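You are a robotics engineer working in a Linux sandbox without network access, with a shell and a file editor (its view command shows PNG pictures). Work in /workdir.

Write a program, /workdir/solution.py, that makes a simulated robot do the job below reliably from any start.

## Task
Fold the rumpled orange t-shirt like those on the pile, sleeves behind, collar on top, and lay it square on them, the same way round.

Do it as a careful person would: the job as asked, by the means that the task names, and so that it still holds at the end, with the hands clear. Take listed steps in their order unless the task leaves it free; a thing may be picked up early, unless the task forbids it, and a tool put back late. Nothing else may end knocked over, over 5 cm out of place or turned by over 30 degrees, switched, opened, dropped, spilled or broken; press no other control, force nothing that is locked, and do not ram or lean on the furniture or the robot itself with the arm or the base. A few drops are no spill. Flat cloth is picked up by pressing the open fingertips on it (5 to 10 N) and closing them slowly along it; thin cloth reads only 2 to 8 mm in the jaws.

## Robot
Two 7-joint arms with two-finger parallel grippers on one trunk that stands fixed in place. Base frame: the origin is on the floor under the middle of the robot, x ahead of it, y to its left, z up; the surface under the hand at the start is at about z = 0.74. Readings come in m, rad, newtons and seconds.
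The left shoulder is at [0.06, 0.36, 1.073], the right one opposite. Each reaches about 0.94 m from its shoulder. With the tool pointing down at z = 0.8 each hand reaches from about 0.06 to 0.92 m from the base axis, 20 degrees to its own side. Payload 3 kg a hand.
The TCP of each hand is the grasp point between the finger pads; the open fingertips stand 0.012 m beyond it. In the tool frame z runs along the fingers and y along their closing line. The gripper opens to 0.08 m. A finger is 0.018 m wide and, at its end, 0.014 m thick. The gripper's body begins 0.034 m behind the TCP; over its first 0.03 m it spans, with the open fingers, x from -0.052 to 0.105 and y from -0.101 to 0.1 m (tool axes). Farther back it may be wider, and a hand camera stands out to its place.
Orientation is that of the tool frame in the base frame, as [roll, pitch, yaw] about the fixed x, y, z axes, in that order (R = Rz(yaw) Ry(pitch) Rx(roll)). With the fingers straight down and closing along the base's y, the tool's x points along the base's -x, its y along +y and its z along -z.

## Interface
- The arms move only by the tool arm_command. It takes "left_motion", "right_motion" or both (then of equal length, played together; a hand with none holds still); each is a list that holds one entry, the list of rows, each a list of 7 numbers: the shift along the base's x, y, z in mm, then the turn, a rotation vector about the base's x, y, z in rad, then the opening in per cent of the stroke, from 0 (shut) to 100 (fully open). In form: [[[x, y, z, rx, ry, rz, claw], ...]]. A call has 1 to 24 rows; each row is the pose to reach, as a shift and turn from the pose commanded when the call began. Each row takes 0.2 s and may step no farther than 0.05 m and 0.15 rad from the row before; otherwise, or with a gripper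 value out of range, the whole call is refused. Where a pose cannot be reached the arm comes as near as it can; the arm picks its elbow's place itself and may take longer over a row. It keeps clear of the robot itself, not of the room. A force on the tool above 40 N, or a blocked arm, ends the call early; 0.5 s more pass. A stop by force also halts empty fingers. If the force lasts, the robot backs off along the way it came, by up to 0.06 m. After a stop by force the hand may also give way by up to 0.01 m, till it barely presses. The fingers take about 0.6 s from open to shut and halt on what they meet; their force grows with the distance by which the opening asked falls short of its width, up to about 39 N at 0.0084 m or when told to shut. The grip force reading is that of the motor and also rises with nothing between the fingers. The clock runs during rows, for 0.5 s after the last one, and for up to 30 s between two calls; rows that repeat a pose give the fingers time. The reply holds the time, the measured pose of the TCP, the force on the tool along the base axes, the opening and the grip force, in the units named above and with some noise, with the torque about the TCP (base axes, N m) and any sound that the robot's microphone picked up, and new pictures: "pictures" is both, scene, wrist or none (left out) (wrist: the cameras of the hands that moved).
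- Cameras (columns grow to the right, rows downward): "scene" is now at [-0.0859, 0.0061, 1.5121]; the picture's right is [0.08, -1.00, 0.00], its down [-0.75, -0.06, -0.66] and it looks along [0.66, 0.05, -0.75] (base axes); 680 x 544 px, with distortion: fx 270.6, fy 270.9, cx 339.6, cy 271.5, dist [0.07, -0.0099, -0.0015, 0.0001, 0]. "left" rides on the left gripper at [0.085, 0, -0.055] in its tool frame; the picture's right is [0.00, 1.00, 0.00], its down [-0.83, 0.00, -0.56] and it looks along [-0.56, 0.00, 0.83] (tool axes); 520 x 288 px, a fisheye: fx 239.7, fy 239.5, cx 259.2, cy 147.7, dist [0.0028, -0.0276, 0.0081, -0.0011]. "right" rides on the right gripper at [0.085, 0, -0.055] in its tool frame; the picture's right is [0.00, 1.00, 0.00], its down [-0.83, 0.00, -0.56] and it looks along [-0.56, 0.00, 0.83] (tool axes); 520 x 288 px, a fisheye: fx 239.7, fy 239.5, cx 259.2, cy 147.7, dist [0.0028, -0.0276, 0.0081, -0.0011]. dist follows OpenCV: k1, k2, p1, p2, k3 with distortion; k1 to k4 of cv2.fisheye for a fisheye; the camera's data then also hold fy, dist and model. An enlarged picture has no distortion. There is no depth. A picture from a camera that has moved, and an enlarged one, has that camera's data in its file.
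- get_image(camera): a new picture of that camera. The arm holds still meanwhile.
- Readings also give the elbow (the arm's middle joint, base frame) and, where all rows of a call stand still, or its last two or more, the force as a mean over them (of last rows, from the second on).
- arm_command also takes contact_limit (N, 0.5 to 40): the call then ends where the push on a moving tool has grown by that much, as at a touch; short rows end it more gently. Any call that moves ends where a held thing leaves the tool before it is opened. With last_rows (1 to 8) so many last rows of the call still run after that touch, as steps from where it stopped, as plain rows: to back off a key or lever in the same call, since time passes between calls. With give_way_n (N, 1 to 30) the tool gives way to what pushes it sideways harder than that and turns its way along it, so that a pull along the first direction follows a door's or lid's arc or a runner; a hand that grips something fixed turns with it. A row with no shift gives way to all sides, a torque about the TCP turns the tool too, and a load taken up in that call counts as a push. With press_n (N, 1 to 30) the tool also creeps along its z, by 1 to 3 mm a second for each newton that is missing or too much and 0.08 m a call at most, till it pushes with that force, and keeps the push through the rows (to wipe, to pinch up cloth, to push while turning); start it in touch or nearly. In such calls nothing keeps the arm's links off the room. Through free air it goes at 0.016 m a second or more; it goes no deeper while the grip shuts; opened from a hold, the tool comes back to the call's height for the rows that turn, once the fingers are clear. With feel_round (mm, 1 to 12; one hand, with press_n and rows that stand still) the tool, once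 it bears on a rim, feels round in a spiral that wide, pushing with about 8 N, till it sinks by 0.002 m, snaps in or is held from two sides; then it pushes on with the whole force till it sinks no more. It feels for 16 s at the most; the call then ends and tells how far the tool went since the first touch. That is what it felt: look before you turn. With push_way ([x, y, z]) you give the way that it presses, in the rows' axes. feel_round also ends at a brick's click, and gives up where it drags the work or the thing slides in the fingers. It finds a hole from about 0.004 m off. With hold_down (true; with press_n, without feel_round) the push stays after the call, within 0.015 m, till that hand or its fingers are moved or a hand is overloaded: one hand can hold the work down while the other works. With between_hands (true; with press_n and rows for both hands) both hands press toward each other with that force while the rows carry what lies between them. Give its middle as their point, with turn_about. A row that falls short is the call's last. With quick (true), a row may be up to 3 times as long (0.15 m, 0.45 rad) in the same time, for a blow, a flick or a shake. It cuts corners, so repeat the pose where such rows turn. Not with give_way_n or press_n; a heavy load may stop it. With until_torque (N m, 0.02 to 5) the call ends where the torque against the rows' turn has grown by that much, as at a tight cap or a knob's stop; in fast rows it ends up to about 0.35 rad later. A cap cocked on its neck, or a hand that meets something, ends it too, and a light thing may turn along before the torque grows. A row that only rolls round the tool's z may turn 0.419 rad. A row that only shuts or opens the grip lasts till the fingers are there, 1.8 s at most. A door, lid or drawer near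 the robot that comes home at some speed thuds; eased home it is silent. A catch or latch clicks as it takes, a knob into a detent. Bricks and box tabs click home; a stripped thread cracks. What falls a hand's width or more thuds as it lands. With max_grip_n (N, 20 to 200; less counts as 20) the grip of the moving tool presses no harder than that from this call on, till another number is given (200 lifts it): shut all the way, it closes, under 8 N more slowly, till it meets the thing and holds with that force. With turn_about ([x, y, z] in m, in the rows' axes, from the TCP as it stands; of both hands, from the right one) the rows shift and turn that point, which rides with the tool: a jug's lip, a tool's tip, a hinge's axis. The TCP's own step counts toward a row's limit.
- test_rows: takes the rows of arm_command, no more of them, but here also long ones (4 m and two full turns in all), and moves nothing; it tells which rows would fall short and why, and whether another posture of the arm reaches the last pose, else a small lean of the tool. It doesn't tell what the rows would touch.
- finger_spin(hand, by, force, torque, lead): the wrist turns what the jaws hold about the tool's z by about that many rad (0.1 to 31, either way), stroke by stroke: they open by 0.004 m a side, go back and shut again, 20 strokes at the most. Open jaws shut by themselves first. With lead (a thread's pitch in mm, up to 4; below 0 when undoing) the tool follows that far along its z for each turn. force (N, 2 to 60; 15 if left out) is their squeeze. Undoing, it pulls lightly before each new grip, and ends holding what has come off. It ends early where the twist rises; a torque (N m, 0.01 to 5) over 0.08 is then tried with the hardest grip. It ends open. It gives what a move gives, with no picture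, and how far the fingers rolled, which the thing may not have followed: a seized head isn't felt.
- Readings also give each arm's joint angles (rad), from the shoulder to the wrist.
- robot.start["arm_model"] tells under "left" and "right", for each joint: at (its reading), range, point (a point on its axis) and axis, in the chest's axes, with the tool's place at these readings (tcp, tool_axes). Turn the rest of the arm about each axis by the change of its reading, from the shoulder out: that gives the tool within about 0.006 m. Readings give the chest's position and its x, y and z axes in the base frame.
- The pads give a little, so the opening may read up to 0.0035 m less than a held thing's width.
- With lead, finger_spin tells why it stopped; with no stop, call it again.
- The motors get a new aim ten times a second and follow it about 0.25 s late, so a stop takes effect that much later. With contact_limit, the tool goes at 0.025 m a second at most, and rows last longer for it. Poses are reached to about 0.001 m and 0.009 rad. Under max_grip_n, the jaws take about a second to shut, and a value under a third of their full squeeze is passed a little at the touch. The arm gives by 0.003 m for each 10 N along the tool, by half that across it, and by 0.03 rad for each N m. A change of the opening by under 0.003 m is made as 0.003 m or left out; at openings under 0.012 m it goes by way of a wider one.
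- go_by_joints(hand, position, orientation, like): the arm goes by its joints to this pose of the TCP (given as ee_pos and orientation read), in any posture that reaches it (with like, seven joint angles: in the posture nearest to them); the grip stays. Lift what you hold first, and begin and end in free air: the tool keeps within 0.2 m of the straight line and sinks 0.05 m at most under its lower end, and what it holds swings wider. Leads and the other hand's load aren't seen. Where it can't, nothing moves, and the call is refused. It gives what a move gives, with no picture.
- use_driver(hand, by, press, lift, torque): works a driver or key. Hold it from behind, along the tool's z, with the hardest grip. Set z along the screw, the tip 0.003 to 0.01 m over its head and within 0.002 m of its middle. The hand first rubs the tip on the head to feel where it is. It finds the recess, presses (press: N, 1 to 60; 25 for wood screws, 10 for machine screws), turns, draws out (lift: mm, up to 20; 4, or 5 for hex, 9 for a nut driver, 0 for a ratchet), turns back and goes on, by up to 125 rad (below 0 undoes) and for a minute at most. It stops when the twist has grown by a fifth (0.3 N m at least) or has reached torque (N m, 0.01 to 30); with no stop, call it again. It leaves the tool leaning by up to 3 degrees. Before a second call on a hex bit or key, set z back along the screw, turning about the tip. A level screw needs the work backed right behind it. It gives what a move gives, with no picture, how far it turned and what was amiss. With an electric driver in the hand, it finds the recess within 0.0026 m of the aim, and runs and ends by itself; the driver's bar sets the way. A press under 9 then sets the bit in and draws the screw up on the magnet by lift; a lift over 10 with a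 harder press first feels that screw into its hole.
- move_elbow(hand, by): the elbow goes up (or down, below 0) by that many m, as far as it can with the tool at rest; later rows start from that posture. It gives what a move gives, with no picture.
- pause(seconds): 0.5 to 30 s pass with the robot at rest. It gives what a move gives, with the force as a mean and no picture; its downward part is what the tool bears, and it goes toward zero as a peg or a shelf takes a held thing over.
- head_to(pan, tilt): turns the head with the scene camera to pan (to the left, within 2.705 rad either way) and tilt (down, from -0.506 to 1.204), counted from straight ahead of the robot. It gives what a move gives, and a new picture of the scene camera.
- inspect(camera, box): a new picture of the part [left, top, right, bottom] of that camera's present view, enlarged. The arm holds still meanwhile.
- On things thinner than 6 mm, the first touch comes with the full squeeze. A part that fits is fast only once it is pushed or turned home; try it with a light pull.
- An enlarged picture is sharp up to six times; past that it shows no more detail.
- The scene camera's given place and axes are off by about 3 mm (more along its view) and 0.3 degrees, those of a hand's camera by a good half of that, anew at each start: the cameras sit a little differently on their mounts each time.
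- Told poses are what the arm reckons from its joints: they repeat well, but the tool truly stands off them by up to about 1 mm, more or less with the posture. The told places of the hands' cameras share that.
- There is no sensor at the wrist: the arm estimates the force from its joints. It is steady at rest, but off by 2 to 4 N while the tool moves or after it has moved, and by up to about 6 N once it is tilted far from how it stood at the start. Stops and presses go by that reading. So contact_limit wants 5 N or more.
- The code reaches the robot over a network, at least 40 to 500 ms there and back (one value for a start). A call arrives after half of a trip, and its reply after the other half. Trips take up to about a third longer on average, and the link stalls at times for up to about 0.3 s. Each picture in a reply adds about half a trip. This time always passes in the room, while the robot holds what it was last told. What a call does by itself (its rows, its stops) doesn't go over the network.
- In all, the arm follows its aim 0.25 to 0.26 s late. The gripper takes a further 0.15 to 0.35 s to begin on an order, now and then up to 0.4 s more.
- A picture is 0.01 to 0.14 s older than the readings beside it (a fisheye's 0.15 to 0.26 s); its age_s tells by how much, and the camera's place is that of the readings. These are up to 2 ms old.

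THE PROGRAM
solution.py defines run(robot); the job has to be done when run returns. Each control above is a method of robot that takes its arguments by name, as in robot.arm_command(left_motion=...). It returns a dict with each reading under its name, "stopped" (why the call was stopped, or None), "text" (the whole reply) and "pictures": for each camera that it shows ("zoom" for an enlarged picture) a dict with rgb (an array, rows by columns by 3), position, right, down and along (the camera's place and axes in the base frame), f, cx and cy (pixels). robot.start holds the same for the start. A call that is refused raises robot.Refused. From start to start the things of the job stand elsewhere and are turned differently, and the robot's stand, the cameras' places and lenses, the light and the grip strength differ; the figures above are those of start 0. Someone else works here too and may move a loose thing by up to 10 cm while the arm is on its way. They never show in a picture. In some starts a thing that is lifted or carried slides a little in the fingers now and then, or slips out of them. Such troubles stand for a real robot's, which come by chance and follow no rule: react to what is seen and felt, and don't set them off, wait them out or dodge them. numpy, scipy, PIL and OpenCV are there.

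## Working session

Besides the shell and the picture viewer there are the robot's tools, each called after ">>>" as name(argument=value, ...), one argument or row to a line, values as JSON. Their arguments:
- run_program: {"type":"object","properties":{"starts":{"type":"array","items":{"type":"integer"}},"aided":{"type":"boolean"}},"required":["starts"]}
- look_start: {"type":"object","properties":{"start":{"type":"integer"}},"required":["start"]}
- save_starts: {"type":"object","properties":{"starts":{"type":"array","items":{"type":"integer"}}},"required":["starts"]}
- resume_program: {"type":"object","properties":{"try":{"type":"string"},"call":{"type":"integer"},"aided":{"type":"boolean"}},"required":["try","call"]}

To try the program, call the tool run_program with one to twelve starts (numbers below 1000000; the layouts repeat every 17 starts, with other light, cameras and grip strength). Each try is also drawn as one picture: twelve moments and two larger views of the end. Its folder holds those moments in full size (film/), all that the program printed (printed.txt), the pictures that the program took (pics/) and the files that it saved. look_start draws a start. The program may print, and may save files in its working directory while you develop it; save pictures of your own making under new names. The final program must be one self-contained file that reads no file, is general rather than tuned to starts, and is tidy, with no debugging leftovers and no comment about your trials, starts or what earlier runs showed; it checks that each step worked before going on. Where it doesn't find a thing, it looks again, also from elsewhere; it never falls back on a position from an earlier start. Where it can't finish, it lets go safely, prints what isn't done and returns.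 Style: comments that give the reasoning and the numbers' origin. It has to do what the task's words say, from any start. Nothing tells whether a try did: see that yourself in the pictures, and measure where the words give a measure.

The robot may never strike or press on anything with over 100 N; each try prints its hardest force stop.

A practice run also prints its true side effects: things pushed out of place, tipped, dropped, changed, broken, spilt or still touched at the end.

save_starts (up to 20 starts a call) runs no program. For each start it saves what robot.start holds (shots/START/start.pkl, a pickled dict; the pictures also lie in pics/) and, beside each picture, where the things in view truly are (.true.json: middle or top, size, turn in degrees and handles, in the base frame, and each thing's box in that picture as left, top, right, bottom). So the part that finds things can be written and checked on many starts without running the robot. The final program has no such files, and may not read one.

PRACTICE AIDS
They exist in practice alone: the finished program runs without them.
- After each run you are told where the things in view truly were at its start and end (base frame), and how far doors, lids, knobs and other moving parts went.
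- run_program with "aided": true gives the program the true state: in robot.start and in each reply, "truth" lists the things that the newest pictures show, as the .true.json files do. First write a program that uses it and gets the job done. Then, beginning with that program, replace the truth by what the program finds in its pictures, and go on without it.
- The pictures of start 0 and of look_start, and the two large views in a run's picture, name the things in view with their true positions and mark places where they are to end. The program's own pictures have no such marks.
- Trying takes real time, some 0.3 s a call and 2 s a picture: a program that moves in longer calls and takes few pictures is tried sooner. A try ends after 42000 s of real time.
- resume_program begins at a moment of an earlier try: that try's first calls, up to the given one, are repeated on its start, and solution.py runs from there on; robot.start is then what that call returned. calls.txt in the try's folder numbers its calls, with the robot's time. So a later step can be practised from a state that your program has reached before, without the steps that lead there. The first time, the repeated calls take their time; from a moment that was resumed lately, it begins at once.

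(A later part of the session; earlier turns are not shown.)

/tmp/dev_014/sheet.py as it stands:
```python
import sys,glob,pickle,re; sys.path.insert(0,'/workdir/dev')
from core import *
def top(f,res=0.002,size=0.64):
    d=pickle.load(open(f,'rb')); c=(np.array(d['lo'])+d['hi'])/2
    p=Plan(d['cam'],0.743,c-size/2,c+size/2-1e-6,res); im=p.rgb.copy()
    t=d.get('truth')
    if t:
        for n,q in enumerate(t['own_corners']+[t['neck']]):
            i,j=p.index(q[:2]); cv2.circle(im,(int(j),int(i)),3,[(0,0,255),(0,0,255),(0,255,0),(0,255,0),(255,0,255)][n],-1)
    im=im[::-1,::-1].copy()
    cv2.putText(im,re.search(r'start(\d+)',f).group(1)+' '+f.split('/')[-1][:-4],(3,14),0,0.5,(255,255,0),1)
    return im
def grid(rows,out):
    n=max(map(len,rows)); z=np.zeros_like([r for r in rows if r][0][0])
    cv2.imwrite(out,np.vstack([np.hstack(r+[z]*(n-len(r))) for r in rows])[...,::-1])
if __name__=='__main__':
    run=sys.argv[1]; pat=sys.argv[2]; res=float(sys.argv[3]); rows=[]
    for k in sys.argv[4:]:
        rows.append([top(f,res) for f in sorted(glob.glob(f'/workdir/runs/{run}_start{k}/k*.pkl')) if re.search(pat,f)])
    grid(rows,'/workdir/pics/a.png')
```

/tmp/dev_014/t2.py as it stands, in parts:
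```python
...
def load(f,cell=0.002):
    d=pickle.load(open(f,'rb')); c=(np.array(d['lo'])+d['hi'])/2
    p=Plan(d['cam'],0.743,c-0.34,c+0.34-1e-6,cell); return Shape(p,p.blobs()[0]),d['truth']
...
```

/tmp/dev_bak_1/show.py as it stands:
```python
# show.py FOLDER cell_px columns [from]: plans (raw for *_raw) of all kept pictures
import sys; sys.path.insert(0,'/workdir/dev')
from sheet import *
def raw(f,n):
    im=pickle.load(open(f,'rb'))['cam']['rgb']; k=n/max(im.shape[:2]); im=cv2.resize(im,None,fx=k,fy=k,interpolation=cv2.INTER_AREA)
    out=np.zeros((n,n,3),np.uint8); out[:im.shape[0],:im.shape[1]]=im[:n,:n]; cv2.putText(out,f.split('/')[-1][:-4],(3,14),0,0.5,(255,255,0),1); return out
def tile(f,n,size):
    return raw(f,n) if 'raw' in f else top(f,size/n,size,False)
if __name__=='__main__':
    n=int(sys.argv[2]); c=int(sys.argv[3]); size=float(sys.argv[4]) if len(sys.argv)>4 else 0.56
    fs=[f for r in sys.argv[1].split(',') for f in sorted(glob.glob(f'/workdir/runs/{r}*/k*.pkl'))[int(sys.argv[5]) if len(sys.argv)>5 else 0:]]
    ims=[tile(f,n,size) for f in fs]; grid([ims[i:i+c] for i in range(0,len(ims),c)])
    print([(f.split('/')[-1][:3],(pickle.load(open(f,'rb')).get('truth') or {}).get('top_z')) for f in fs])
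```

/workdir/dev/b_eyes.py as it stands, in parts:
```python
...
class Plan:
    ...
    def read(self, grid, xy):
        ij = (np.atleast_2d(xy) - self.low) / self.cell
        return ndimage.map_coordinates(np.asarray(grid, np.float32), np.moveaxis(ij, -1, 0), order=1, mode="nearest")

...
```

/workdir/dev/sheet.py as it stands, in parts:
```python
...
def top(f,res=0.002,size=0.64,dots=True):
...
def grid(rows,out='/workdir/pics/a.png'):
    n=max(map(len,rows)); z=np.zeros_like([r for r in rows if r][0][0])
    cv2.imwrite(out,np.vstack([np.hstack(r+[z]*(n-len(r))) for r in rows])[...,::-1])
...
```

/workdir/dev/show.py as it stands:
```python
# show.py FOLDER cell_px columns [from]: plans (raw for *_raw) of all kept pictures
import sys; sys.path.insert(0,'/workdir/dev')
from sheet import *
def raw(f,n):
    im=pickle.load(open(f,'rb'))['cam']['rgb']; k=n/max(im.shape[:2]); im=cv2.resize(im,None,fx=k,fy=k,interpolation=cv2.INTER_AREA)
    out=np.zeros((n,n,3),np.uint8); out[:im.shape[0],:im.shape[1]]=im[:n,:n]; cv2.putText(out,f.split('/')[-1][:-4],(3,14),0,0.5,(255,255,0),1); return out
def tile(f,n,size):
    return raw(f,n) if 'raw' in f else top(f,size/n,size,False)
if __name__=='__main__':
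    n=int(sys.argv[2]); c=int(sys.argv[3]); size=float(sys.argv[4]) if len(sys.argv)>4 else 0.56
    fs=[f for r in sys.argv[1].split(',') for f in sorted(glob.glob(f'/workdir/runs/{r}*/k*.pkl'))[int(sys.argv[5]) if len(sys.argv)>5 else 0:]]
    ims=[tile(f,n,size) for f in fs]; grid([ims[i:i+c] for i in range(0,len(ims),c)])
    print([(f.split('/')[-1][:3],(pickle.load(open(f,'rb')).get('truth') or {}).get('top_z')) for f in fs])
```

```bash
cd /workdir/runs; for k in 24 26 27 28 30 33; do echo "=== $k"; grep -E "^(HOLD|MISHAP|FLAT|strip|FAULT|RESTART|half|folded|loading|hang|laid|NOT DONE|ROPE|   !!|   REPINCH)" 024_start$k/full.txt | grep -v -E "changed by as much|juts \[0.00. 0.00. 0.00. 0.001\]" | sed -E 's/\[\(\[.*//' | cut -c1-170 | tr '\n' '~' | sed -E 's/~(HOLD|ROPE)/; \1/g' | tr '~' '\n'; done; echo; grep -B7 -A1 "passed its limit" 024_start18/full.txt | cut -c1-420 | head -14;  grep -B7 -A1 "passed its limit" 024_start27/full.txt | cut -c1-420 | head -12
```

```text
=== 24
HOLD rope 0 ; ROPE left [0.687 0.156] [-1.    0.06]; HOLD ends -0.0 ; HOLD hem -0.01 
FLAT 93.0
strip [[90, 93, 93, 92, 92, 91, 94, 95], [79, 80, 81, 82, 81, 80, 83, 85]]
half [0.006 0.041] 0.072 hem 0.003 0.286 fold 0.105 [0.0026, 0.0041]
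folded [0.552 0.084] -8.3 [0.171 0.212] top 0.767 print [-0.005 -0.049] fill 0.959 juts [0.005 0.001 0.016 0.001] 
loading 0.14 4.5 0.102 far 0.788
hanging 0.175 [0.0036, 0.0046]
hangs 0.4368971
FAULT the packet has fallen open
RESTART the packet has fallen open; HOLD rope 0 ; ROPE left [0.6   0.185] [-0.93 -0.36]; HOLD ends -0.11 ; HOLD sleeves 0.66 ; HOLD hem 0.07 
FLAT 339.5
strip [[88, 88, 90, 89, 89, 87, 89, 91], [84, 87, 87, 88, 86, 85, 88, 95]]
half [-0.002  0.047] 0.075 hem -0.005 0.279 fold 0.098 [0.0026, 0.0024]
folded [0.536 0.061] -4.9 [0.18  0.211] top 0.766 print [-0.001 -0.049] fill 0.943 juts [0.007 0.005 0.009 0.004] 
loading 0.12 4.5 0.146 far 0.814
folded [ 0.655 -0.162] 0.0 [0.178 0.215] top 0.771 print [ 0.    -0.056] fill 0.96 juts [0.003 0.    0.007 0.001] 
hanging 0.176 [0.0065, 0.0061]
hangs 0.0
   !! None | left hand out of reach, approached as far as the arm can: row 9 (row 9: the arm would meet the other arm; short by 0.013 m and 0.052 rad)
RESTART a hand fell short of its place
NOT DONE a hand fell short of its place
=== 26
HOLD rope 0 ; ROPE left [ 0.646 -0.   ] [-0.99  0.1 ]; HOLD ends -0.06 ; HOLD hem 0.13 
FLAT 83.1
strip [[86, 87, 88, 90, 87, 87, 93, 98], [94, 96, 98, 98, 97, 98, 100, 99]]
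half [0.    0.043] 0.08 hem -0.01 0.288 fold 0.107 [0.0027, 0.0027]
folded [0.538 0.045] -4.4 [0.183 0.202] top 0.773 print [ 0.003 -0.042] fill 0.97 juts [0.001 0.008 0.007 0.004] 
FAULT the collar doesn't lie flat in the middle
RESTART the collar doesn't lie flat in the middle; HOLD rope 0 ; ROPE left [0.664 0.1  ] [-0.99  0.17]
   REPINCH left; HOLD ends -0.03 ; HOLD sleeves -0.59 ; HOLD sleeves -1.24 ; HOLD rope 0 ; ROPE left [0.78  0.051] [-0.87 -0.49]; HOLD ends 0.08 ; HOLD sleeves 0.72 ; HOLD hem -0.14 
FLAT 383.6
strip [[79, 81, 85, 85, 86, 85, 89, 93], [89, 89, 88, 88, 89, 90, 92, 98]]
   !! stopped in row 3 (left hand): the held thing left the tool; the commanded pose is now the measured one | stopped in row 3 (left hand): the held thing left the tool;
RESTART stopped in row 3 (left hand): the held thing left the tool; the commanded pose is now the measured one
   !! None | right hand out of reach, approached as far as the arm can: row 9 (row 9: the arm would meet the other arm; short by 0.004 m and 0.0 rad)
   !! None | right hand out of reach, approached as far as the arm can: row 6 (row 6: the arm would meet the other arm; short by 0.009 m and 0.0 rad)
   !! None | right hand out of reach, approached as far as the arm can: row 6 (row 6: the arm would meet the other arm; short by 0.009 m and 0.0 rad)
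NOT DONE stopped in row 3 (left hand): the held thing left the tool; the commanded pose is now the measured one
=== 27
HOLD rope 0 ; ROPE left [ 0.698 -0.063] [-0.96  0.28]; HOLD ends -0.05 ; HOLD sleeves 0.74 ; HOLD hem -0.19 
FLAT 115.0
strip [[80, 84, 88, 90, 87, 87, 90, 90], [85, 87, 87, 88, 89, 90, 93, 98]]
   !! stopped in row 5 (left hand): the arm was blocked (arm near the other arm); the commanded pose is now the measured one | the right forearm leant on something, up to
RESTART stopped in row 5 (left hand): the arm was blocked (arm near the other arm); the commanded pose is now the measured one; HOLD rope 0 ; ROPE right [ 0.779 -0.015] [-0.87  0.49]
   !! None | right hand out of reach, approached as far as the arm can: row 10 (row 10: the arm would meet the other arm; short by 0.025 m and 0.035 rad) / stops so far: 
MISHAP a hand fell short of its place
   !! None | right hand out of reach, approached as far as the arm can: row 1 (row 1: the arm would meet the other arm; short by 0.04 m and 0.052 rad) / stops so far: 1
   !! None | right hand out of reach, approached as far as the arm can: row 6 (row 6: the arm would meet the other arm; short by 0.009 m and 0.0 rad) / stops so far: 1
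   !! None | right hand out of reach, approached as far as the arm can: row 6 (row 6: the arm would meet the other arm; short by 0.007 m and 0.0 rad) / stops so far: 1; HOLD rope 0 
   !! stopped in row 3 (right hand): the force on the tool passed its limit at 49 N (the readings are from after the stop) (hand on the other arm); the commanded pose is 
MISHAP stopped in row 3 (right hand): the force on the tool passed its limit at 49 N (the readings are from after the stop) (hand on the other arm); the commanded pose is
   !! None | stops so far: 2, the hardest at 49 N; HOLD rope 0 ; ROPE left [0.549 0.393] [ 0.42 -0.91]; HOLD ends 0.01 ; HOLD sleeves 0.77 ; HOLD hem 0.17 ; HOLD rope 0 face up; ROPE left [0.464 0.26 ] [-0.01 -1.  ]; HOLD ends -0.1 ; HOLD hem 0.08 
FLAT 407.4
strip [[91, 91, 91, 91, 90, 89, 94, 95], [88, 92, 96, 99, 99, 100, 100, 98]]
half [-0.001  0.045] 0.079 hem -0.009 0.284 fold 0.104 [0.0034, 0.0032]
folded [0.539 0.048] 2.7 [0.19  0.214] top 0.768 print [ 0.003 -0.044] fill 0.946 juts [0.004 0.002 0.009 0.003] 
loading 0.16 4.0 0.08 far 0.761
hanging 0.179 [0.0072, 0.0047]
hangs 0.020506078
   !! None | left hand out of reach, approached as far as the arm can: row 10 (row 10: the arm would meet the other arm; short by 0.007 m and 0.035 rad) / stops so far: 2
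RESTART a hand fell short of its place
   !! None | left hand out of reach, approached as far as the arm can: row 9 (row 9: the arm would meet the other arm; short by 0.006 m and 0.087 rad) / stops so far: 2, 
NOT DONE a hand fell short of its place
=== 28
HOLD rope 0 ; ROPE left [ 0.701 -0.104] [-0.99  0.1 ]; HOLD ends 0.18 ; HOLD hem -0.12 
FLAT 97.3
strip [[78, 83, 84, 86, 86, 87, 92, 95], [87, 86, 84, 85, 86, 84, 83, 91]]
   REPINCH right
half [0.003 0.048] 0.076 hem -0.008 0.284 fold 0.103 [0.0025, 0.0023]
folded [0.581 0.052] -0.6 [0.174 0.206] top 0.777 print [ 0.005 -0.048] fill 0.949 juts [0.001 0.01  0.01  0.002] 
loading 0.18 2.0 0.077 far 0.762
hanging 0.17 [0.0058, 0.0068]
hangs 0.0028869892
   !! None | left hand out of reach, approached as far as the arm can: row 10 (row 10: the arm would meet the other arm; short by 0.015 m and 0.07 rad)
RESTART a hand fell short of its place; ROPE right [ 0.702 -0.421] [-0.99 -0.13]
   !! None | right hand out of reach, approached as far as the arm can: row 16 (row 16: the arm would meet the other arm; short by 0.012 m and 0.017 rad)
RESTART a hand fell short of its place
   !! None | right hand out of reach, approached as far as the arm can: row 1 (row 1: the arm would meet the other arm; short by 0.037 m and 0.052 rad)
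   !! None | right hand out of reach, approached as far as the arm can: row 6 (row 6: the arm would meet the other arm; short by 0.009 m and 0.0 rad)
   !! None | right hand out of reach, approached as far as the arm can: row 6 (row 6: the arm would meet the other arm; short by 0.008 m and 0.0 rad)
NOT DONE a hand fell short of its place
=== 30
HOLD rope 0 ; ROPE left [0.658 0.088] [-0.99 -0.14]; HOLD ends -0.03 ; HOLD sleeves 0.47 ; HOLD sleeves 0.74 ; HOLD rope 0 ; ROPE left [0.639 0.131] [-0.96 -0.27]; HOLD ends -0.18 ; HOLD sleeves 0.81 ; HOLD hem 0.04 ; HOLD rope 0 face up; ROPE left [0.501 0.269] [-0.18 -0.98]
NOT DONE the shirt could not be spread out
=== 33
HOLD rope 0 ; ROPE left [ 0.538 -0.137] [-1.  -0.1]; HOLD ends -0.12 ; HOLD hem 0.13 
FLAT 109.1
strip [[79, 83, 88, 88, 88, 87, 90, 92], [89, 90, 89, 90, 85, 89, 92, 95]]
half [-0.001  0.043] 0.076 hem -0.009 0.286 fold 0.116 [0.0035, 0.0026]
loading 0.22 1.0 0.082 far 0.757
hanging 0.166 [0.007, 0.0074]
hangs 0.002094562
folded [ 0.493 -0.222] -14.0 [0.18  0.199] top 0.811 print [-0.001 -0.031] fill 0.952 juts [0.006 0.004 0.01  0.001] 
laid low [-0.084 -0.101] high [0.096 0.099] off [0.003 0.012]

HOLD ends -0.18 
[849s t=46.2] 13 rows   | l [0.4414, 0.3162, 0.7637] err=1 yaw=0.13 lean=0.00 F=[-1.4, 2.4, -3.1] gap=0.0346 g=0.1 q=[0.0, 0.3, 0.0, 2.7, -0.2, 0.1, 0.4] | r [0.4778, -0.1287, 0.7636] err=1 yaw=-0.08 lean=0.00 F=[1.4, 0.3, -0.3] gap=0.0356 g=0.0 q=[0.4, 0.5, 0.1, 2.4, -0.2, 0.3, 0.7]
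      T [[0.523, 0.278, 0.742], [0.554, 0.146, 0.742], [0.498, -0.13, 0.756], [0.428, 0.329, 0.747]] [0.515, 0.118, 0.766] 0.38 0.777
[901s t=47.6] 4 rows {'press_n': 8, 'push_way': [0, 0, -1]}  | l [0.4419, 0.3162, 0.7539] err=10 yaw=0.13 lean=0.00 F=[-3.3, 3.8, 10.3] gap=0.0344 g=0.0 q=[0.0, 0.4, 0.0, 2.7, -0.2, 0.1, 0.4] | r [0.4781, -0.1284, 0.7545] err=9 yaw=-0.08 lean=0.01 F=[-2.3, -2.4, 8.2] gap=0.0353 g=0.1 q=[0.4, 0.5, 0.1, 2.4, -0.2, 0.2, 0.7]
      T [[0.523, 0.278, 0.742], [0.554, 0.146, 0.742], [0.493, -0.127, 0.757], [0.427, 0.33, 0.741]] [0.515, 0.118, 0.766] 0.38 0.777
   thickness {'left': 2.3, 'right': 2.9} {'left': 0.07, 'right': 0.1}
[936s t=48.6] 7 rows  NOT DONE | l [0.4434, 0.3156, 0.7545] err=8 yaw=0.13 lean=0.00 F=[-0.5, 1.3, -1.4] gap=0.0146 g=0.5 q=[0.0, 0.4, 0.0, 2.7, -0.2, 0.1, 0.4] | r [0.4779, -0.1274, 0.7553] err=8 yaw=-0.08 lean=0.01 F=[0.3, -1.6, 1.7] gap=0.0182 g=0.5 q=[0.4, 0.5, 0.1, 2.4, -0.2, 0.2, 0.7]
   !! stopped in row 2 (left hand): the force on the tool passed its limit at 53 N (the readings are from after the stop); the commanded pose is now the measured one | stops so far: 1, the hardest at 53 N / stopped in row 2 (left hand): the force on the tool passed its limit at 53 N (the readings are from after the stop); the commanded pose is now the measured one
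      T [[0.524, 0.278, 0.742], [0.555, 0.146, 0.742], [0.492, -0.129, 0.756], [0.429, 0.322, 0.741]] [0.516, 0.117, 0.765] 0.37 0.775
MISHAP stopped in row 2 (left hand): the force on the tool passed its limit at 53 N (the readings are from after the stop); the commanded pose is now the measured one
[1010s t=53.5] 19 rows   | l [0.5501, 0.3801, 1.0981] err=2 yaw=-0.50 lean=0.00 F=[-1.9, 0.8, -2.2] gap=0.0347 g=0.1 q=[-0.1, -0.2, 0.0, 2.2, 0.0, 1.1, -0.6] | r [0.5499, -0.3812, 1.099] err=1 yaw=0.50 lean=0.00 F=[0.1, -0.5, -0.2] gap=0.0364 g=0.1 q=[0.1, -0.2, -0.1, 2.2, -0.0, 1.1, -0.5]
      T [[0.619, 0.183, 0.747], [0.578, 0.329, 0.796], [0.509, 0.299, 0.741], [0.555, 0.384, 0.741]] [0.551, 0.189, 0.746] 0.17 0.837
[4452s t=222.7] 10 rows   | l [0.5499, 0.3799, 1.1002] err=0 yaw=-0.50 lean=0.00 F=[-0.4, 1.5, 0.7] gap=0.0355 g=0.0 q=[-0.0, -0.2, -0.0, 2.2, 0.0, 1.1, -0.5]
      T [[0.619, 0.183, 0.747], [0.578, 0.329, 0.796], [0.509, 0.299, 0.741], [0.555, 0.384, 0.741]] [0.551, 0.189, 0.746] 0.17 0.837
   keep 14 look [([0.588, -0.36], -113.0, 0), ([0.587, -0.351], -116.0, 0)]
   hem 23.0
HOLD rope 0 
[4463s t=227.4] 5 rows  NOT DONE | l [0.6069, 0.3406, 1.0728] err=96 yaw=-0.50 lean=0.42 F=[-0.3, 0.2, -1.7] gap=0.0576 g=0.0 q=[1.9, -1.1, -1.4, 1.9, -1.0, 1.7, 0.1]
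   !! stopped in row 3 (right hand): the force on the tool passed its limit at 49 N (the readings are from after the stop) (hand on the other arm); the commanded pose is now the measured one | left hand out of reach, approached as far as the arm can: row 3 (row 3: the arm would meet the other arm; short by 0.022 m and 0.052 rad) / stops so far: 2, the hardest at 49 N / stopped in row 3 (right hand): the force on the 
      T [[0.619, 0.183, 0.747], [0.578, 0.329, 0.796], [0.509, 0.299, 0.741], [0.555, 0.384, 0.741]] [0.551, 0.189, 0.746] 0.17 0.837
MISHAP stopped in row 3 (right hand): the force on the tool passed its limit at 49 N (the readings are from after the stop) (hand on the other arm); the commanded pose is now the measured one
[4474s t=233.3] 24 rows  NOT DONE | l [0.5479, 0.3846, 1.1023] err=5 yaw=-0.50 lean=0.00 F=[0.7, 1.5, 1.2] gap=0.0367 g=0.1 q=[1.6, -1.1, -1.2, 2.1, -1.0, 1.7, 0.2] | r [0.5742, -0.3984, 1.0895] err=32 yaw=0.50 lean=0.00 F=[0.1, -0.5, -0.7] gap=0.0344 g=0.0 q=[0.1, -0.1, -0.1, 2.2, -0.1, 1.1, -0.5]
```

```bash
cd /workdir/dev; cat > pk.py <<'EOF'
# pk.py RUN px starts...: for each packet: top view, hanging, laid (top), end (raw)
import sys; sys.path.insert(0,'/workdir/dev')
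from show import *
run=sys.argv[1]; n=int(sys.argv[2]); rows=[]; Z=np.zeros((n,n,3),np.uint8)
for k in sys.argv[3:]:
    fs=sorted(glob.glob(f'/workdir/runs/{run}_start{k}/k*.pkl')); nm=[f.split('/')[-1][4:-4] for f in fs]
    for i,f in enumerate(fs):
        if nm[i]=='folded' and i>2 and 'hem' in nm[i-2:i]:
            j=next((j for j in range(i,len(fs)) if nm[j] in('look','tip')),len(fs))
            hang=[q for q in range(i,j) if nm[q]=='raw']; end=[q for q in range(i,j) if nm[q]=='endraw']
            laid=[q for q in range(hang[0],j) if nm[q]=='folded'] if hang else []
            rows.append([top(f,0.3/n,0.3,False),raw(fs[hang[0]],n) if hang else Z]+([top(fs[laid[0]],0.3/n,0.3,False) if laid else Z,raw(fs[end[0]],n) if end else Z] if os.environ.get('ALL') else []))
per=int(os.environ.get('PER',2 if os.environ.get('ALL') else 3))
grid([sum(rows[i:i+per],[]) for i in range(0,len(rows),per)])
EOF
python3 pk.py 024 310 17 18 19 20 21 22 24 26 27 28 33; for k in 17 18 19 20 21 22 24 26 27 28 33; do head -1 ../runs/024_start$k/full.txt | sed -E "s/.*'past': 0.003, //;s/^/$k /"; done
```

```text
17 'lean': 0.0, 'low': 0.016, 'rise': 0.0, 'sweep': 0.04, 'sweep2': 0.0, 'land': 0.026}
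18 'lean': 0.3, 'low': 0.02, 'rise': 0.02, 'sweep': 0.03, 'sweep2': 0.03, 'land': 0.036}
19 'lean': 0.2, 'low': 0.017, 'rise': 0.0, 'sweep': 0.04, 'sweep2': 0.03, 'land': 0.036}
20 'lean': 0.3, 'low': 0.02, 'rise': 0.02, 'sweep': 0.03, 'sweep2': 0.03, 'land': 0.026}
21 'lean': 0.3, 'low': 0.02, 'rise': 0.02, 'sweep': 0.03, 'sweep2': 0.03, 'land': 0.026}
22 'lean': 0.3, 'low': 0.02, 'rise': 0.02, 'sweep': 0.03, 'sweep2': 0.03, 'land': 0.026}
24 'lean': 0.2, 'low': 0.017, 'rise': 0.0, 'sweep': 0.04, 'sweep2': 0.0, 'land': 0.026}
26 'lean': 0.3, 'low': 0.02, 'rise': 0.02, 'sweep': 0.03, 'sweep2': 0.03, 'land': 0.026}
27 'lean': 0.0, 'low': 0.016, 'rise': 0.0, 'sweep': 0.04, 'sweep2': 0.03, 'land': 0.026}
28 'lean': 0.2, 'low': 0.017, 'rise': 0.0, 'sweep': 0.04, 'sweep2': 0.0, 'land': 0.026}
33 'lean': 0.3, 'low': 0.02, 'rise': 0.02, 'sweep': 0.03, 'sweep2': 0.03, 'land': 0.036}
```

View /workdir/pics/a.png

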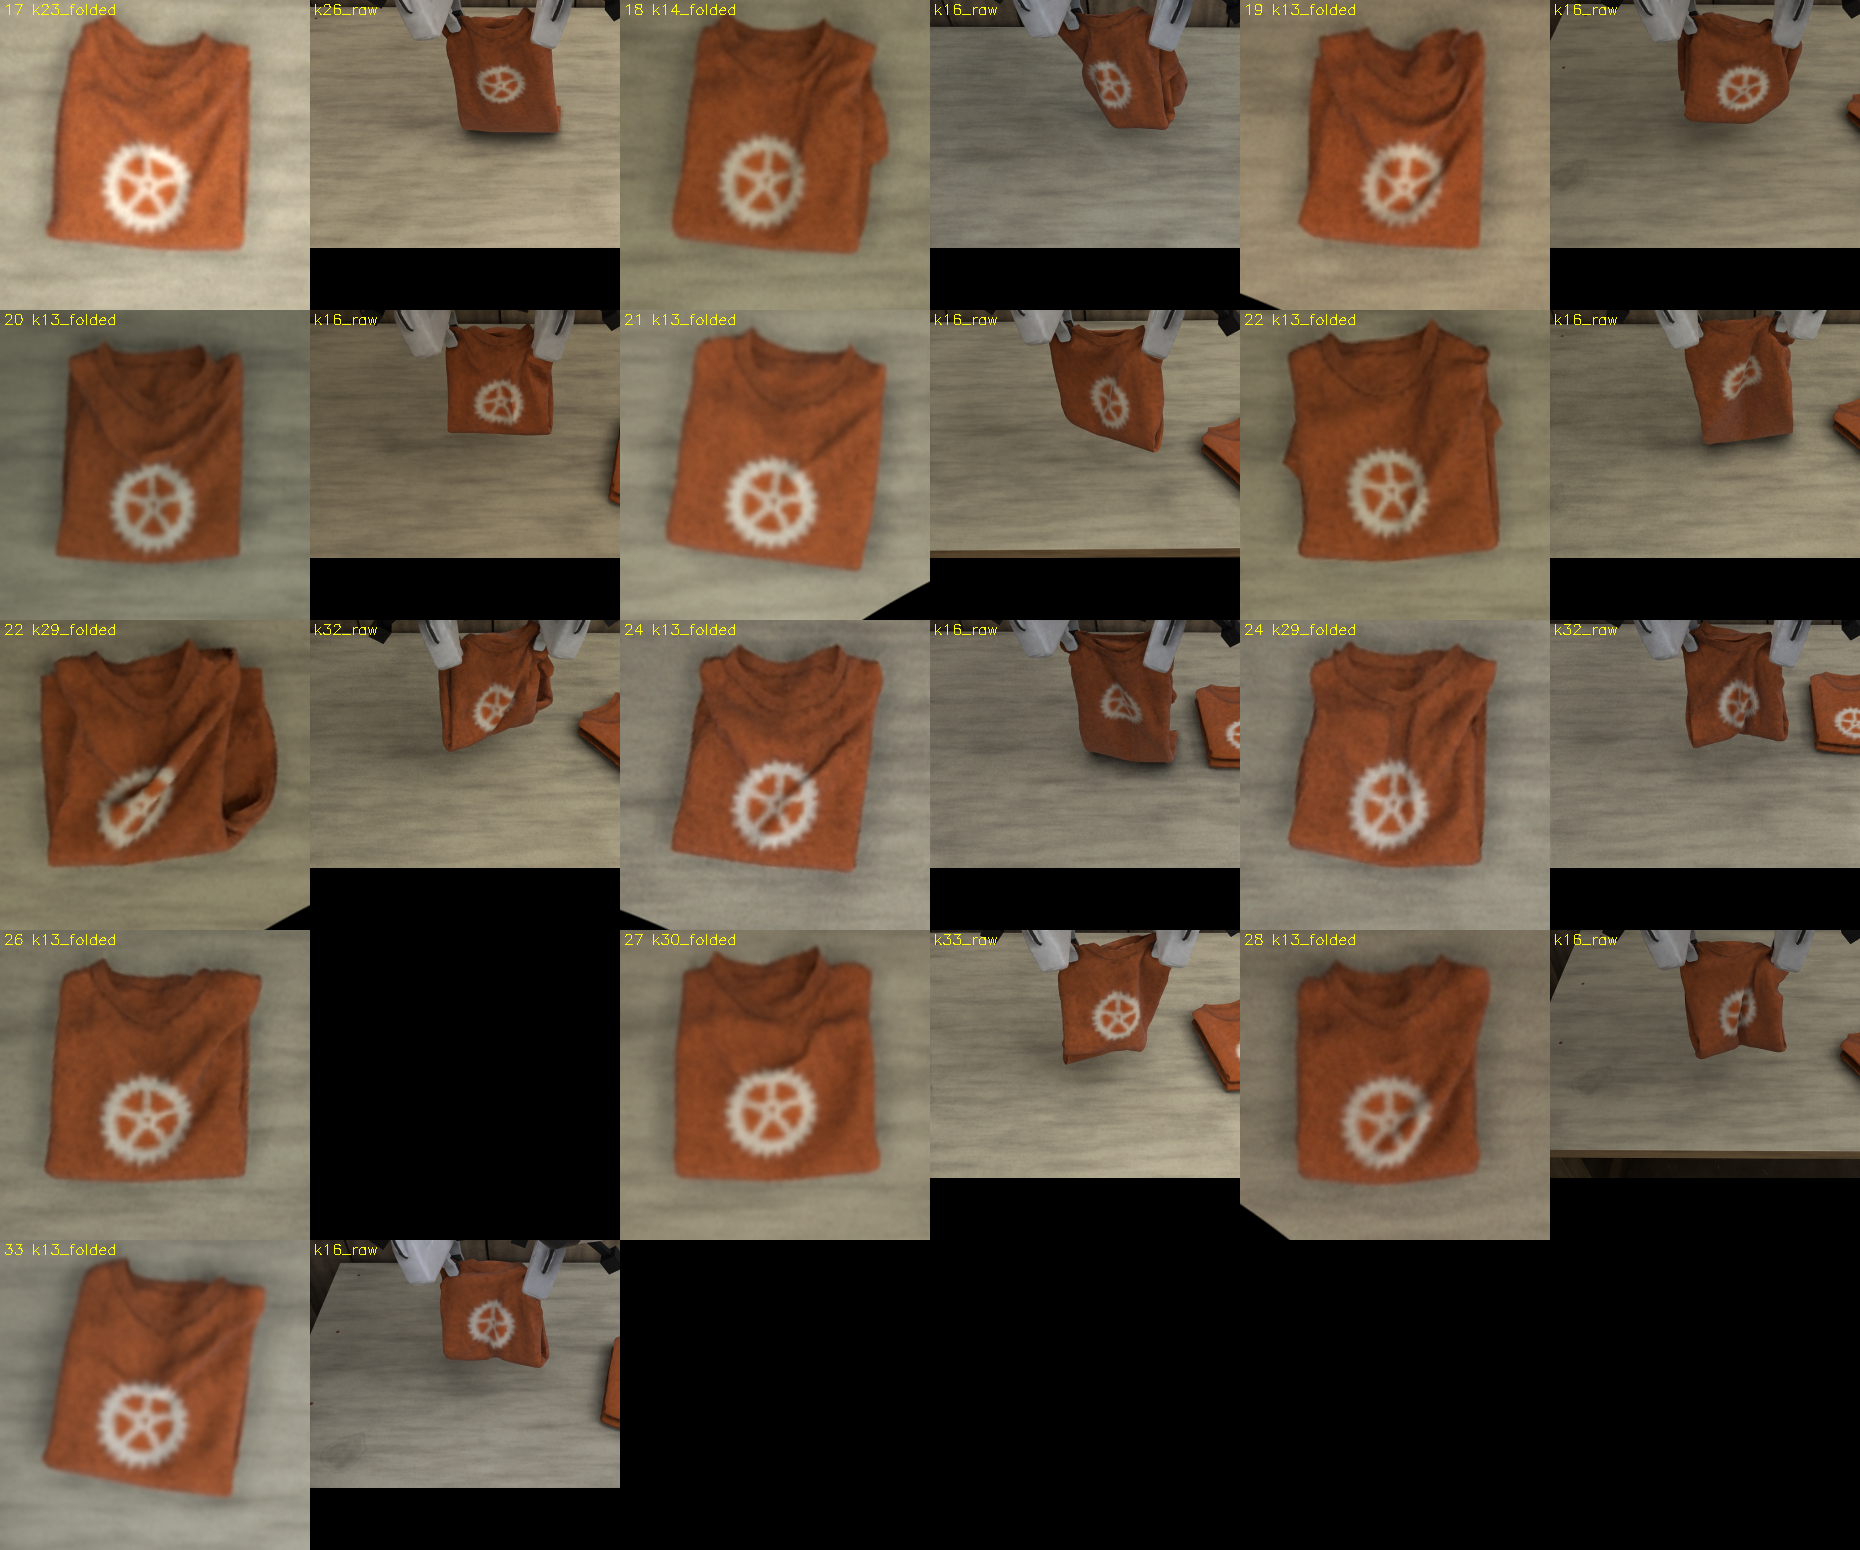

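```bash
cd /workdir/runs; ls 024_start24/film 024_start24 | head -40 | tr '\n' ' '; for k in 17 18 19 20 21 22 24 27 28 33; do echo "$k: $(grep -B8 '^hanging' 024_start$k/full.txt | grep -E 'thickness|^hanging' | cut -c1-52 | tr '\n' ' ')"; done; python3 - <<'EOF'
import cv2,numpy as np,glob
ims=[]
for k in (24,33,27):
    im=cv2.imread(f'/workdir/runs/024_start{k}/film.png'); h=im.shape[0]; ims.append(im[int(h*0.57):])
print(ims[0].shape)
cv2.imwrite('/workdir/pics/a.png',np.vstack(ims))
EOF
```

```text
024_start24: calls.txt film film.png full.txt k01_folded.pkl k02_look.pkl k03_tip.pkl k04_look.pkl k05_look.pkl k06_look.pkl k07_look.pkl k08_look.pkl k09_look.pkl k10_look.pkl k11_hem.pkl k12_look.pkl k13_folded.pkl k14_folded.pkl k15_folded.pkl k16_raw.pkl k17_look.pkl k18_tip.pkl k19_look.pkl k20_look.pkl k21_look.pkl k22_look.pkl k23_look.pkl k24_look.pkl k25_look.pkl k26_look.pkl k27_hem.pkl k28_look.pkl k29_folded.pkl k30_folded.pkl k31_folded.pkl k32_raw.pkl pics printed.txt solution.py 17:    thickness {'left': 6.7, 'right': 8.7} {'left': 0. hanging 0.18 [0.0067, 0.0067] 
18:    thickness {'left': 7.4, 'right': 4.1} {'left': 0. hanging 0.183 [0.0054, 0.0077] 
19:    thickness {'left': 4.7, 'right': 9.0} {'left': 0. hanging 0.17 [0.0079, 0.0024] 
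20:    thickness {'left': 5.9, 'right': 6.8} {'left': 0. hanging 0.169 [0.0077, 0.0081] 
21:    thickness {'left': 8.5, 'right': 6.5} {'left': 0. hanging 0.173 [0.0049, 0.008] 
22:    thickness {'left': 8.1, 'right': 9.3} {'left': 0. hanging 0.185 [0.0081, 0.005]    thickness {'left': 6.9, 'right': 7.4} {'left': 0. hanging 0.168 [0.0078, 0.0053] 
24:    thickness {'left': 6.9, 'right': 7.3} {'left': 0. hanging 0.175 [0.0036, 0.0046]    thickness {'left': 6.5, 'right': 10.7} {'left': 0 hanging 0.176 [0.0065, 0.0061] 
27:    thickness {'left': 6.3, 'right': 7.4} {'left': 0. hanging 0.179 [0.0072, 0.0047] 
28:    thickness {'left': 7.5, 'right': 8.9} {'left': 0. hanging 0.17 [0.0058, 0.0068] 
33:    thickness {'left': 7.4, 'right': 9.2} {'left': 0. hanging 0.166 [0.007, 0.0074] 
(430, 1280, 3)
```

View /workdir/pics/a.png

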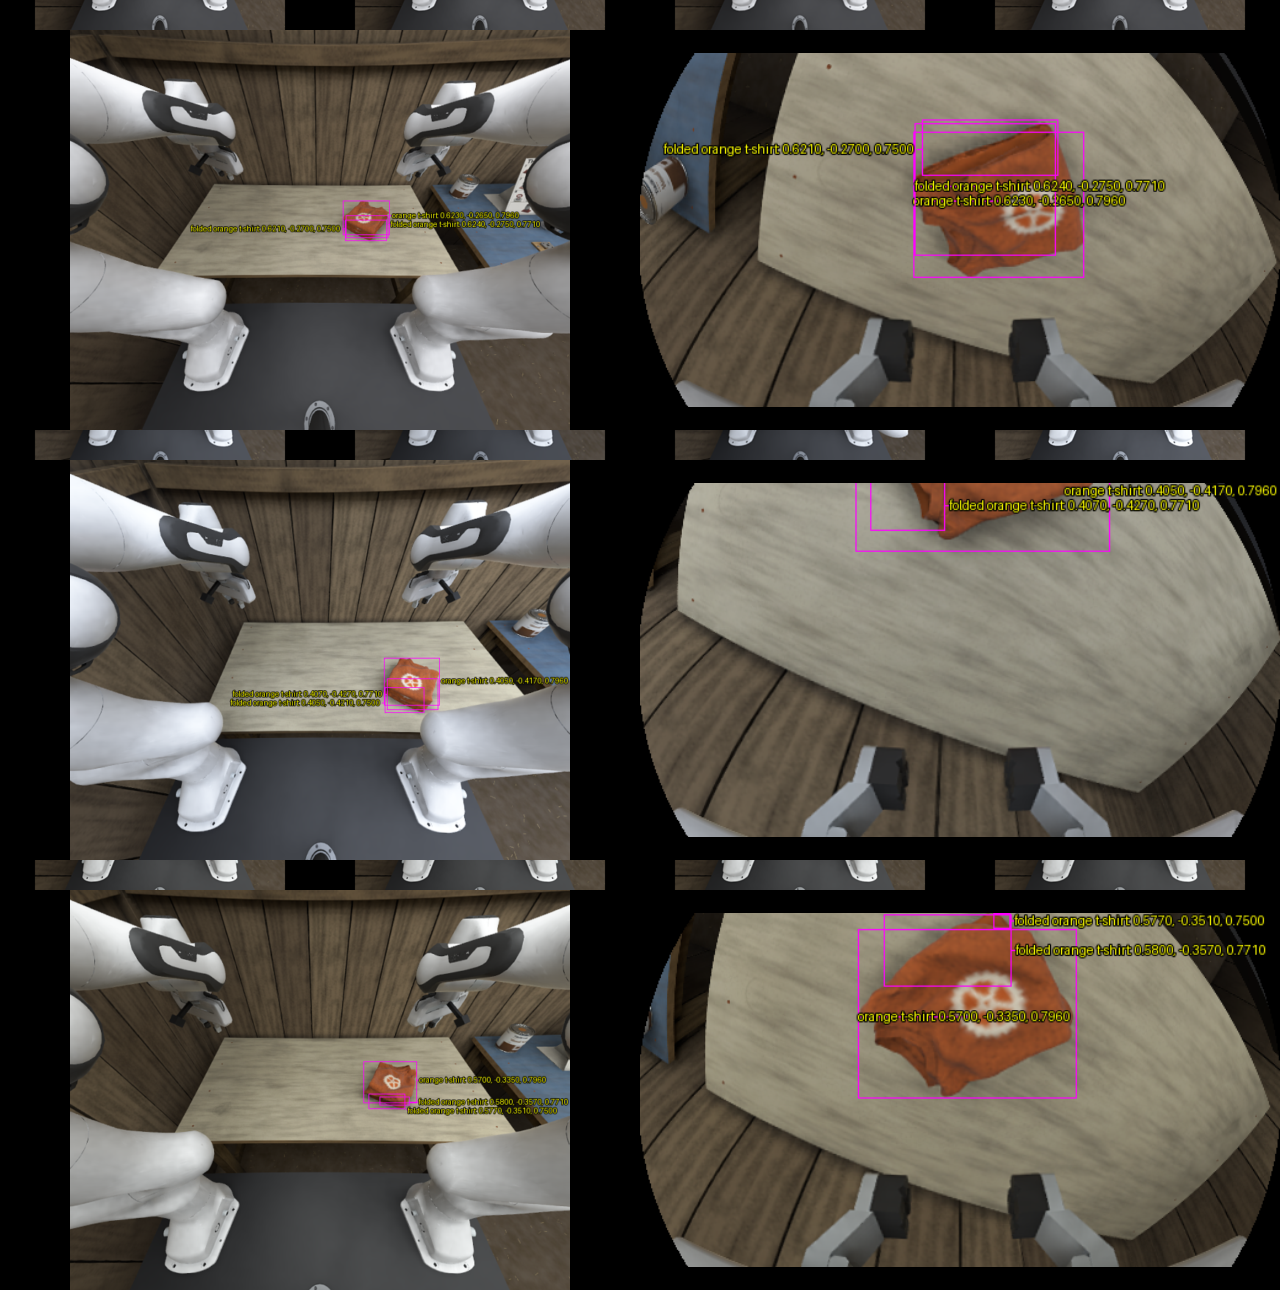

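```bash
cd /workdir/runs; for k in 17 27 26; do echo "== $k"; grep -B6 -A1 -m1 -E "was blocked|held thing left" 024_start$k/full.txt | grep -v "      T" | sed -E 's/F=\[[^]]*\] //g' | cut -c1-560; done; echo; grep -n -B3 -A0 "^half" 024_start20/full.txt | grep -v " T " | sed -E 's/F=\[[^]]*\] //g' | cut -c1-300;  grep -B1 "^strip" 024_start20/full.txt | cut -c1-100; grep -B4 "^strip" 024_start20/full.txt | head -1 | cut -c1-40; sed -n '68,84p' 024_start20/calls.txt | cut -c1-110
```

```text
== 17
[3125s t=146.5] 22 rows   | r [0.5499, -0.3807, 1.0994] err=1 yaw=0.50 lean=0.00 gap=0.0366 g=0.1 q=[0.2, -0.2, -0.2, 2.2, -0.1, 1.1, -0.5]
   keep 10 look [([0.529, -0.428], -58.0, 0), ([0.525, -0.43], -61.0, 0)]
strip [[78, 79, 83, 84, 83, 83, 88, 90], [85, 89, 93, 96, 95, 91, 96, 101]]
[3160s t=151.5] 15 rows  NOT DONE | l [0.3636, 0.1239, 0.7747] err=10 yaw=-1.56 lean=0.20 gap=0.0345 g=0.0 q=[0.1, 0.4, 0.6, 2.8, 0.6, -0.0, -1.5] | r [0.3765, -0.0318, 0.7758] err=11 yaw=1.58 lean=0.20 gap=0.0366 g=0.1 q=[0.6, 0.4, 0.2, 2.5, 0.7, 0.1, -1.4]
   !! stopped in row 15 (left hand): the arm was blocked (arm near the other arm); the commanded pose is now the measured one | stops so far: 1 / stopped in row 15 (left hand): the arm was blocked (arm near the other arm); the commanded pose is now the measured one
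== 27
[3725s t=178.4] 4 rows {'press_n': 8, 'push_way': [0, 0, -1]}  | l [0.3723, 0.1229, 0.7574] err=7 yaw=-1.55 lean=0.19 gap=0.0353 g=0.0 q=[0.2, 0.4, 0.5, 2.7, 0.4, -0.1, -1.4] | r [0.3745, -0.0303, 0.7572] err=8 yaw=1.59 lean=0.20 gap=0.034 g=0.7 q=[0.6, 0.5, 0.2, 2.5, 0.8, 0.0, -1.5]
[3786s t=180.3] 4 rows {'press_n': 8, 'push_way': [0, 0, -1]}  | l [0.3722, 0.1229, 0.757] err=0 yaw=-1.55 lean=0.19 gap=0.0353 g=0.3 q=[0.2, 0.4, 0.5, 2.7, 0.4, -0.1, -1.4] | r [0.3746, -0.0302, 0.7571] err=0 yaw=1.59 lean=0.20 gap=0.0266 g=1.2 q=[0.6, 0.5, 0.2, 2.5, 0.8, 0.0, -1.5]
   thickness {'left': 3.2, 'right': 3.3} {'left': 0.48, 'right': 0.49}
[3833s t=181.7] 7 rows  NOT DONE | l [0.3786, 0.1223, 0.7584] err=3 yaw=-1.55 lean=0.19 gap=0.0027 g=7.4 q=[0.2, 0.4, 0.5, 2.7, 0.4, -0.1, -1.4] | r [0.3793, -0.0304, 0.758] err=4 yaw=1.59 lean=0.20 gap=0.0118 g=0.0 q=[0.7, 0.5, 0.2, 2.5, 0.8, 0.0, -1.5]
   !! stopped in row 5 (left hand): the arm was blocked (arm near the other arm); the commanded pose is now the measured one | the right forearm leant on something, up to 5 N / stops so far: 1 / stopped in row 5 (left hand): the arm was blocked (arm near the other arm); the commanded pose is now the measured one
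== 26
[8973s t=447.9] 4 rows {'press_n': 8, 'push_way': [0, 0, -1]}  | l [0.364, 0.1267, 0.7573] err=8 yaw=-1.55 lean=0.20 gap=0.0359 g=0.2 q=[0.5, 0.4, 0.3, 2.6, 1.4, 0.0, -2.1] | r [0.3676, -0.027, 0.7585] err=7 yaw=1.58 lean=0.19 gap=0.0355 g=0.0 q=[0.5, 0.5, 0.3, 2.6, 0.3, -0.0, -1.1]
   thickness {'left': 3.4, 'right': 4.6} {'left': 0.49, 'right': 0.49}
[9024s t=449.9] 7 rows   | l [0.3726, 0.1266, 0.7575] err=0 yaw=-1.55 lean=0.20 gap=0.0082 g=3.2 q=[0.5, 0.4, 0.2, 2.6, 1.3, 0.0, -2.1] | r [0.377, -0.0269, 0.7584] err=0 yaw=1.58 lean=0.19 gap=0.0059 g=2.7 q=[0.5, 0.5, 0.3, 2.5, 0.3, 0.0, -1.2]
[9056s t=451.2] 8 rows  NOT DONE | l [0.3907, 0.1275, 0.8425] err=151 yaw=-1.55 lean=0.20 gap=0.0 g=15.8 q=[0.7, 0.1, -0.0, 2.7, 0.7, 0.3, -1.5] | r [0.3942, -0.027, 0.8445] err=149 yaw=1.59 lean=0.20 gap=0.0027 g=20.3 q=[0.4, 0.2, 0.3, 2.6, 0.3, 0.3, -1.1]
   !! stopped in row 3 (left hand): the held thing left the tool; the commanded pose is now the measured one | stopped in row 3 (left hand): the held thing left the tool; the commanded pose is now the measured one

149-[3349s t=159.3] 8 rows   | l [0.3787, 0.1388, 0.9894] err=3 yaw=-1.56 lean=0.20 gap=0.0024 g=7.0 q=[-0.0, -0.5, 0.6, 2.7, 0.6, 0.8, -1.5] | r [0.381, -0.0063, 0.9901] err=2 yaw=1.59 lean=0.20 gap=0.0033 g=28.0 q=[0.8, -0.1, 0.0, 2.5, 0.2, 0.7, -1.0]
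151-   keep 11 hem [([0.452, -0.391], -104.0, 0)]
152:half [0.004 0.038] 0.072 hem -0.004 0.283 fold 0.103 [0.0024, 0.0033]
   keep 10 look [([0.452, -0.391], -104.0, 0), ([0.45, -0.39], -106.0, 0)]
strip [[91, 92, 93, 93, 92, 90, 93, 92], [83, 83, 82, 83, 83, 81, 80, 85]]
      T [[0.769, 0.088, 0.749], [0.768, 
68 136.7 s arm_command
69 138.1 s arm_command
70 140.1 s arm_command
71 142.2 s arm_command
72 147.7 s arm_command
73 147.8 s get_image
74 148.0 s inspect
75 153.6 s arm_command
76 155.0 s arm_command
77 157.1 s arm_command
78 159.3 s arm_command
79 159.4 s get_image
80 159.6 s get_image
81 162.6 s arm_command
82 168.9 s arm_command
83 171.2 s go_by_joints
84 171.3 s get_image
```

```bash
cd /workdir/dev; cat > fk.py <<'EOF'
import pickle,numpy as np,re,sys
from scipy.spatial.transform import Rotation as R
M=pickle.load(open('/workdir/shots/0/start.pkl','rb'))['arm_model']
def chain(h,q):
    m=M[h]; J=m['joints'] if 'joints' in m else m
    P=[np.array(j['point'],float) for j in J]+[np.array(m['tcp'],float)]; A=[np.array(j['axis'],float) for j in J]
    for i,j in enumerate(J):
        r=R.from_rotvec(A[i]*(q[i]-j['at']))
        for k in range(i+1,8): P[k]=P[i]+r.apply(P[k]-P[i])
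        for k in range(i+1,7): A[k]=r.apply(A[k])
    return np.array(P)+[0,0,1.073]
def gap(ql,qr):
    a,b=chain('left',ql),chain('right',qr)
    s=lambda c:np.vstack([np.linspace(c[i],c[i+1],8) for i in range(3,6)])
    d=np.linalg.norm(s(a)[:,None]-s(b)[None],axis=-1); return d.min(),a,b
if __name__=='__main__':
    print(M['left'].keys()); print(chain('left',[0.1,0.4,0.6,2.8,0.6,0,-1.5]).round(3))
    for run,ks in (('017',(0,1,2,3,4,6,8,11)),('024',(17,18,19,20,21,22,24,26,27,28,33))):
        for k in ks:
            L=open(f'/workdir/runs/{run}_start{k}/full.txt').read().split('\n')
            for i,l in enumerate(L):
                if l.startswith(('strip','side 1')):
                    n=next(x for x in L[i:] if x.startswith('['))
                    qs=[eval(x) for x in re.findall(r'q=(\[[^]]*\])',n)]; ps=re.findall(r'\| [lr] (\[[^]]*\])',n)
                    if len(qs)<2: continue
                    d,a,b=gap(*qs); print(run,k,ps,'gap',d.round(3),'elbows',a[3].round(2),b[3].round(2),'wrists',a[5].round(2),b[5].round(2),'BLOCK' if 'NOT' in n else '')
EOF
python3 fk.py
```

```text
dict_keys(['at', 'range', 'point', 'axis', 'slides', 'tcp', 'tool_axes'])Traceback (most recent call last):
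  File "/workdir/dev/fk.py", line 17, in <module>
    print(M['left'].keys()); print(chain('left',[0.1,0.4,0.6,2.8,0.6,0,-1.5]).round(3))
                                   ~~~~~^^^^^^^^^^^^^^^^^^^^^^^^^^^^^^^^^^^^^
  File "/workdir/dev/fk.py", line 6, in chain
    P=[np.array(j['point'],float) for j in J]+[np.array(m['tcp'],float)]; A=[np.array(j['axis'],float) for j in J]
                ~^^^^^^^^^
TypeError: string indices must be integers, not 'str'
```

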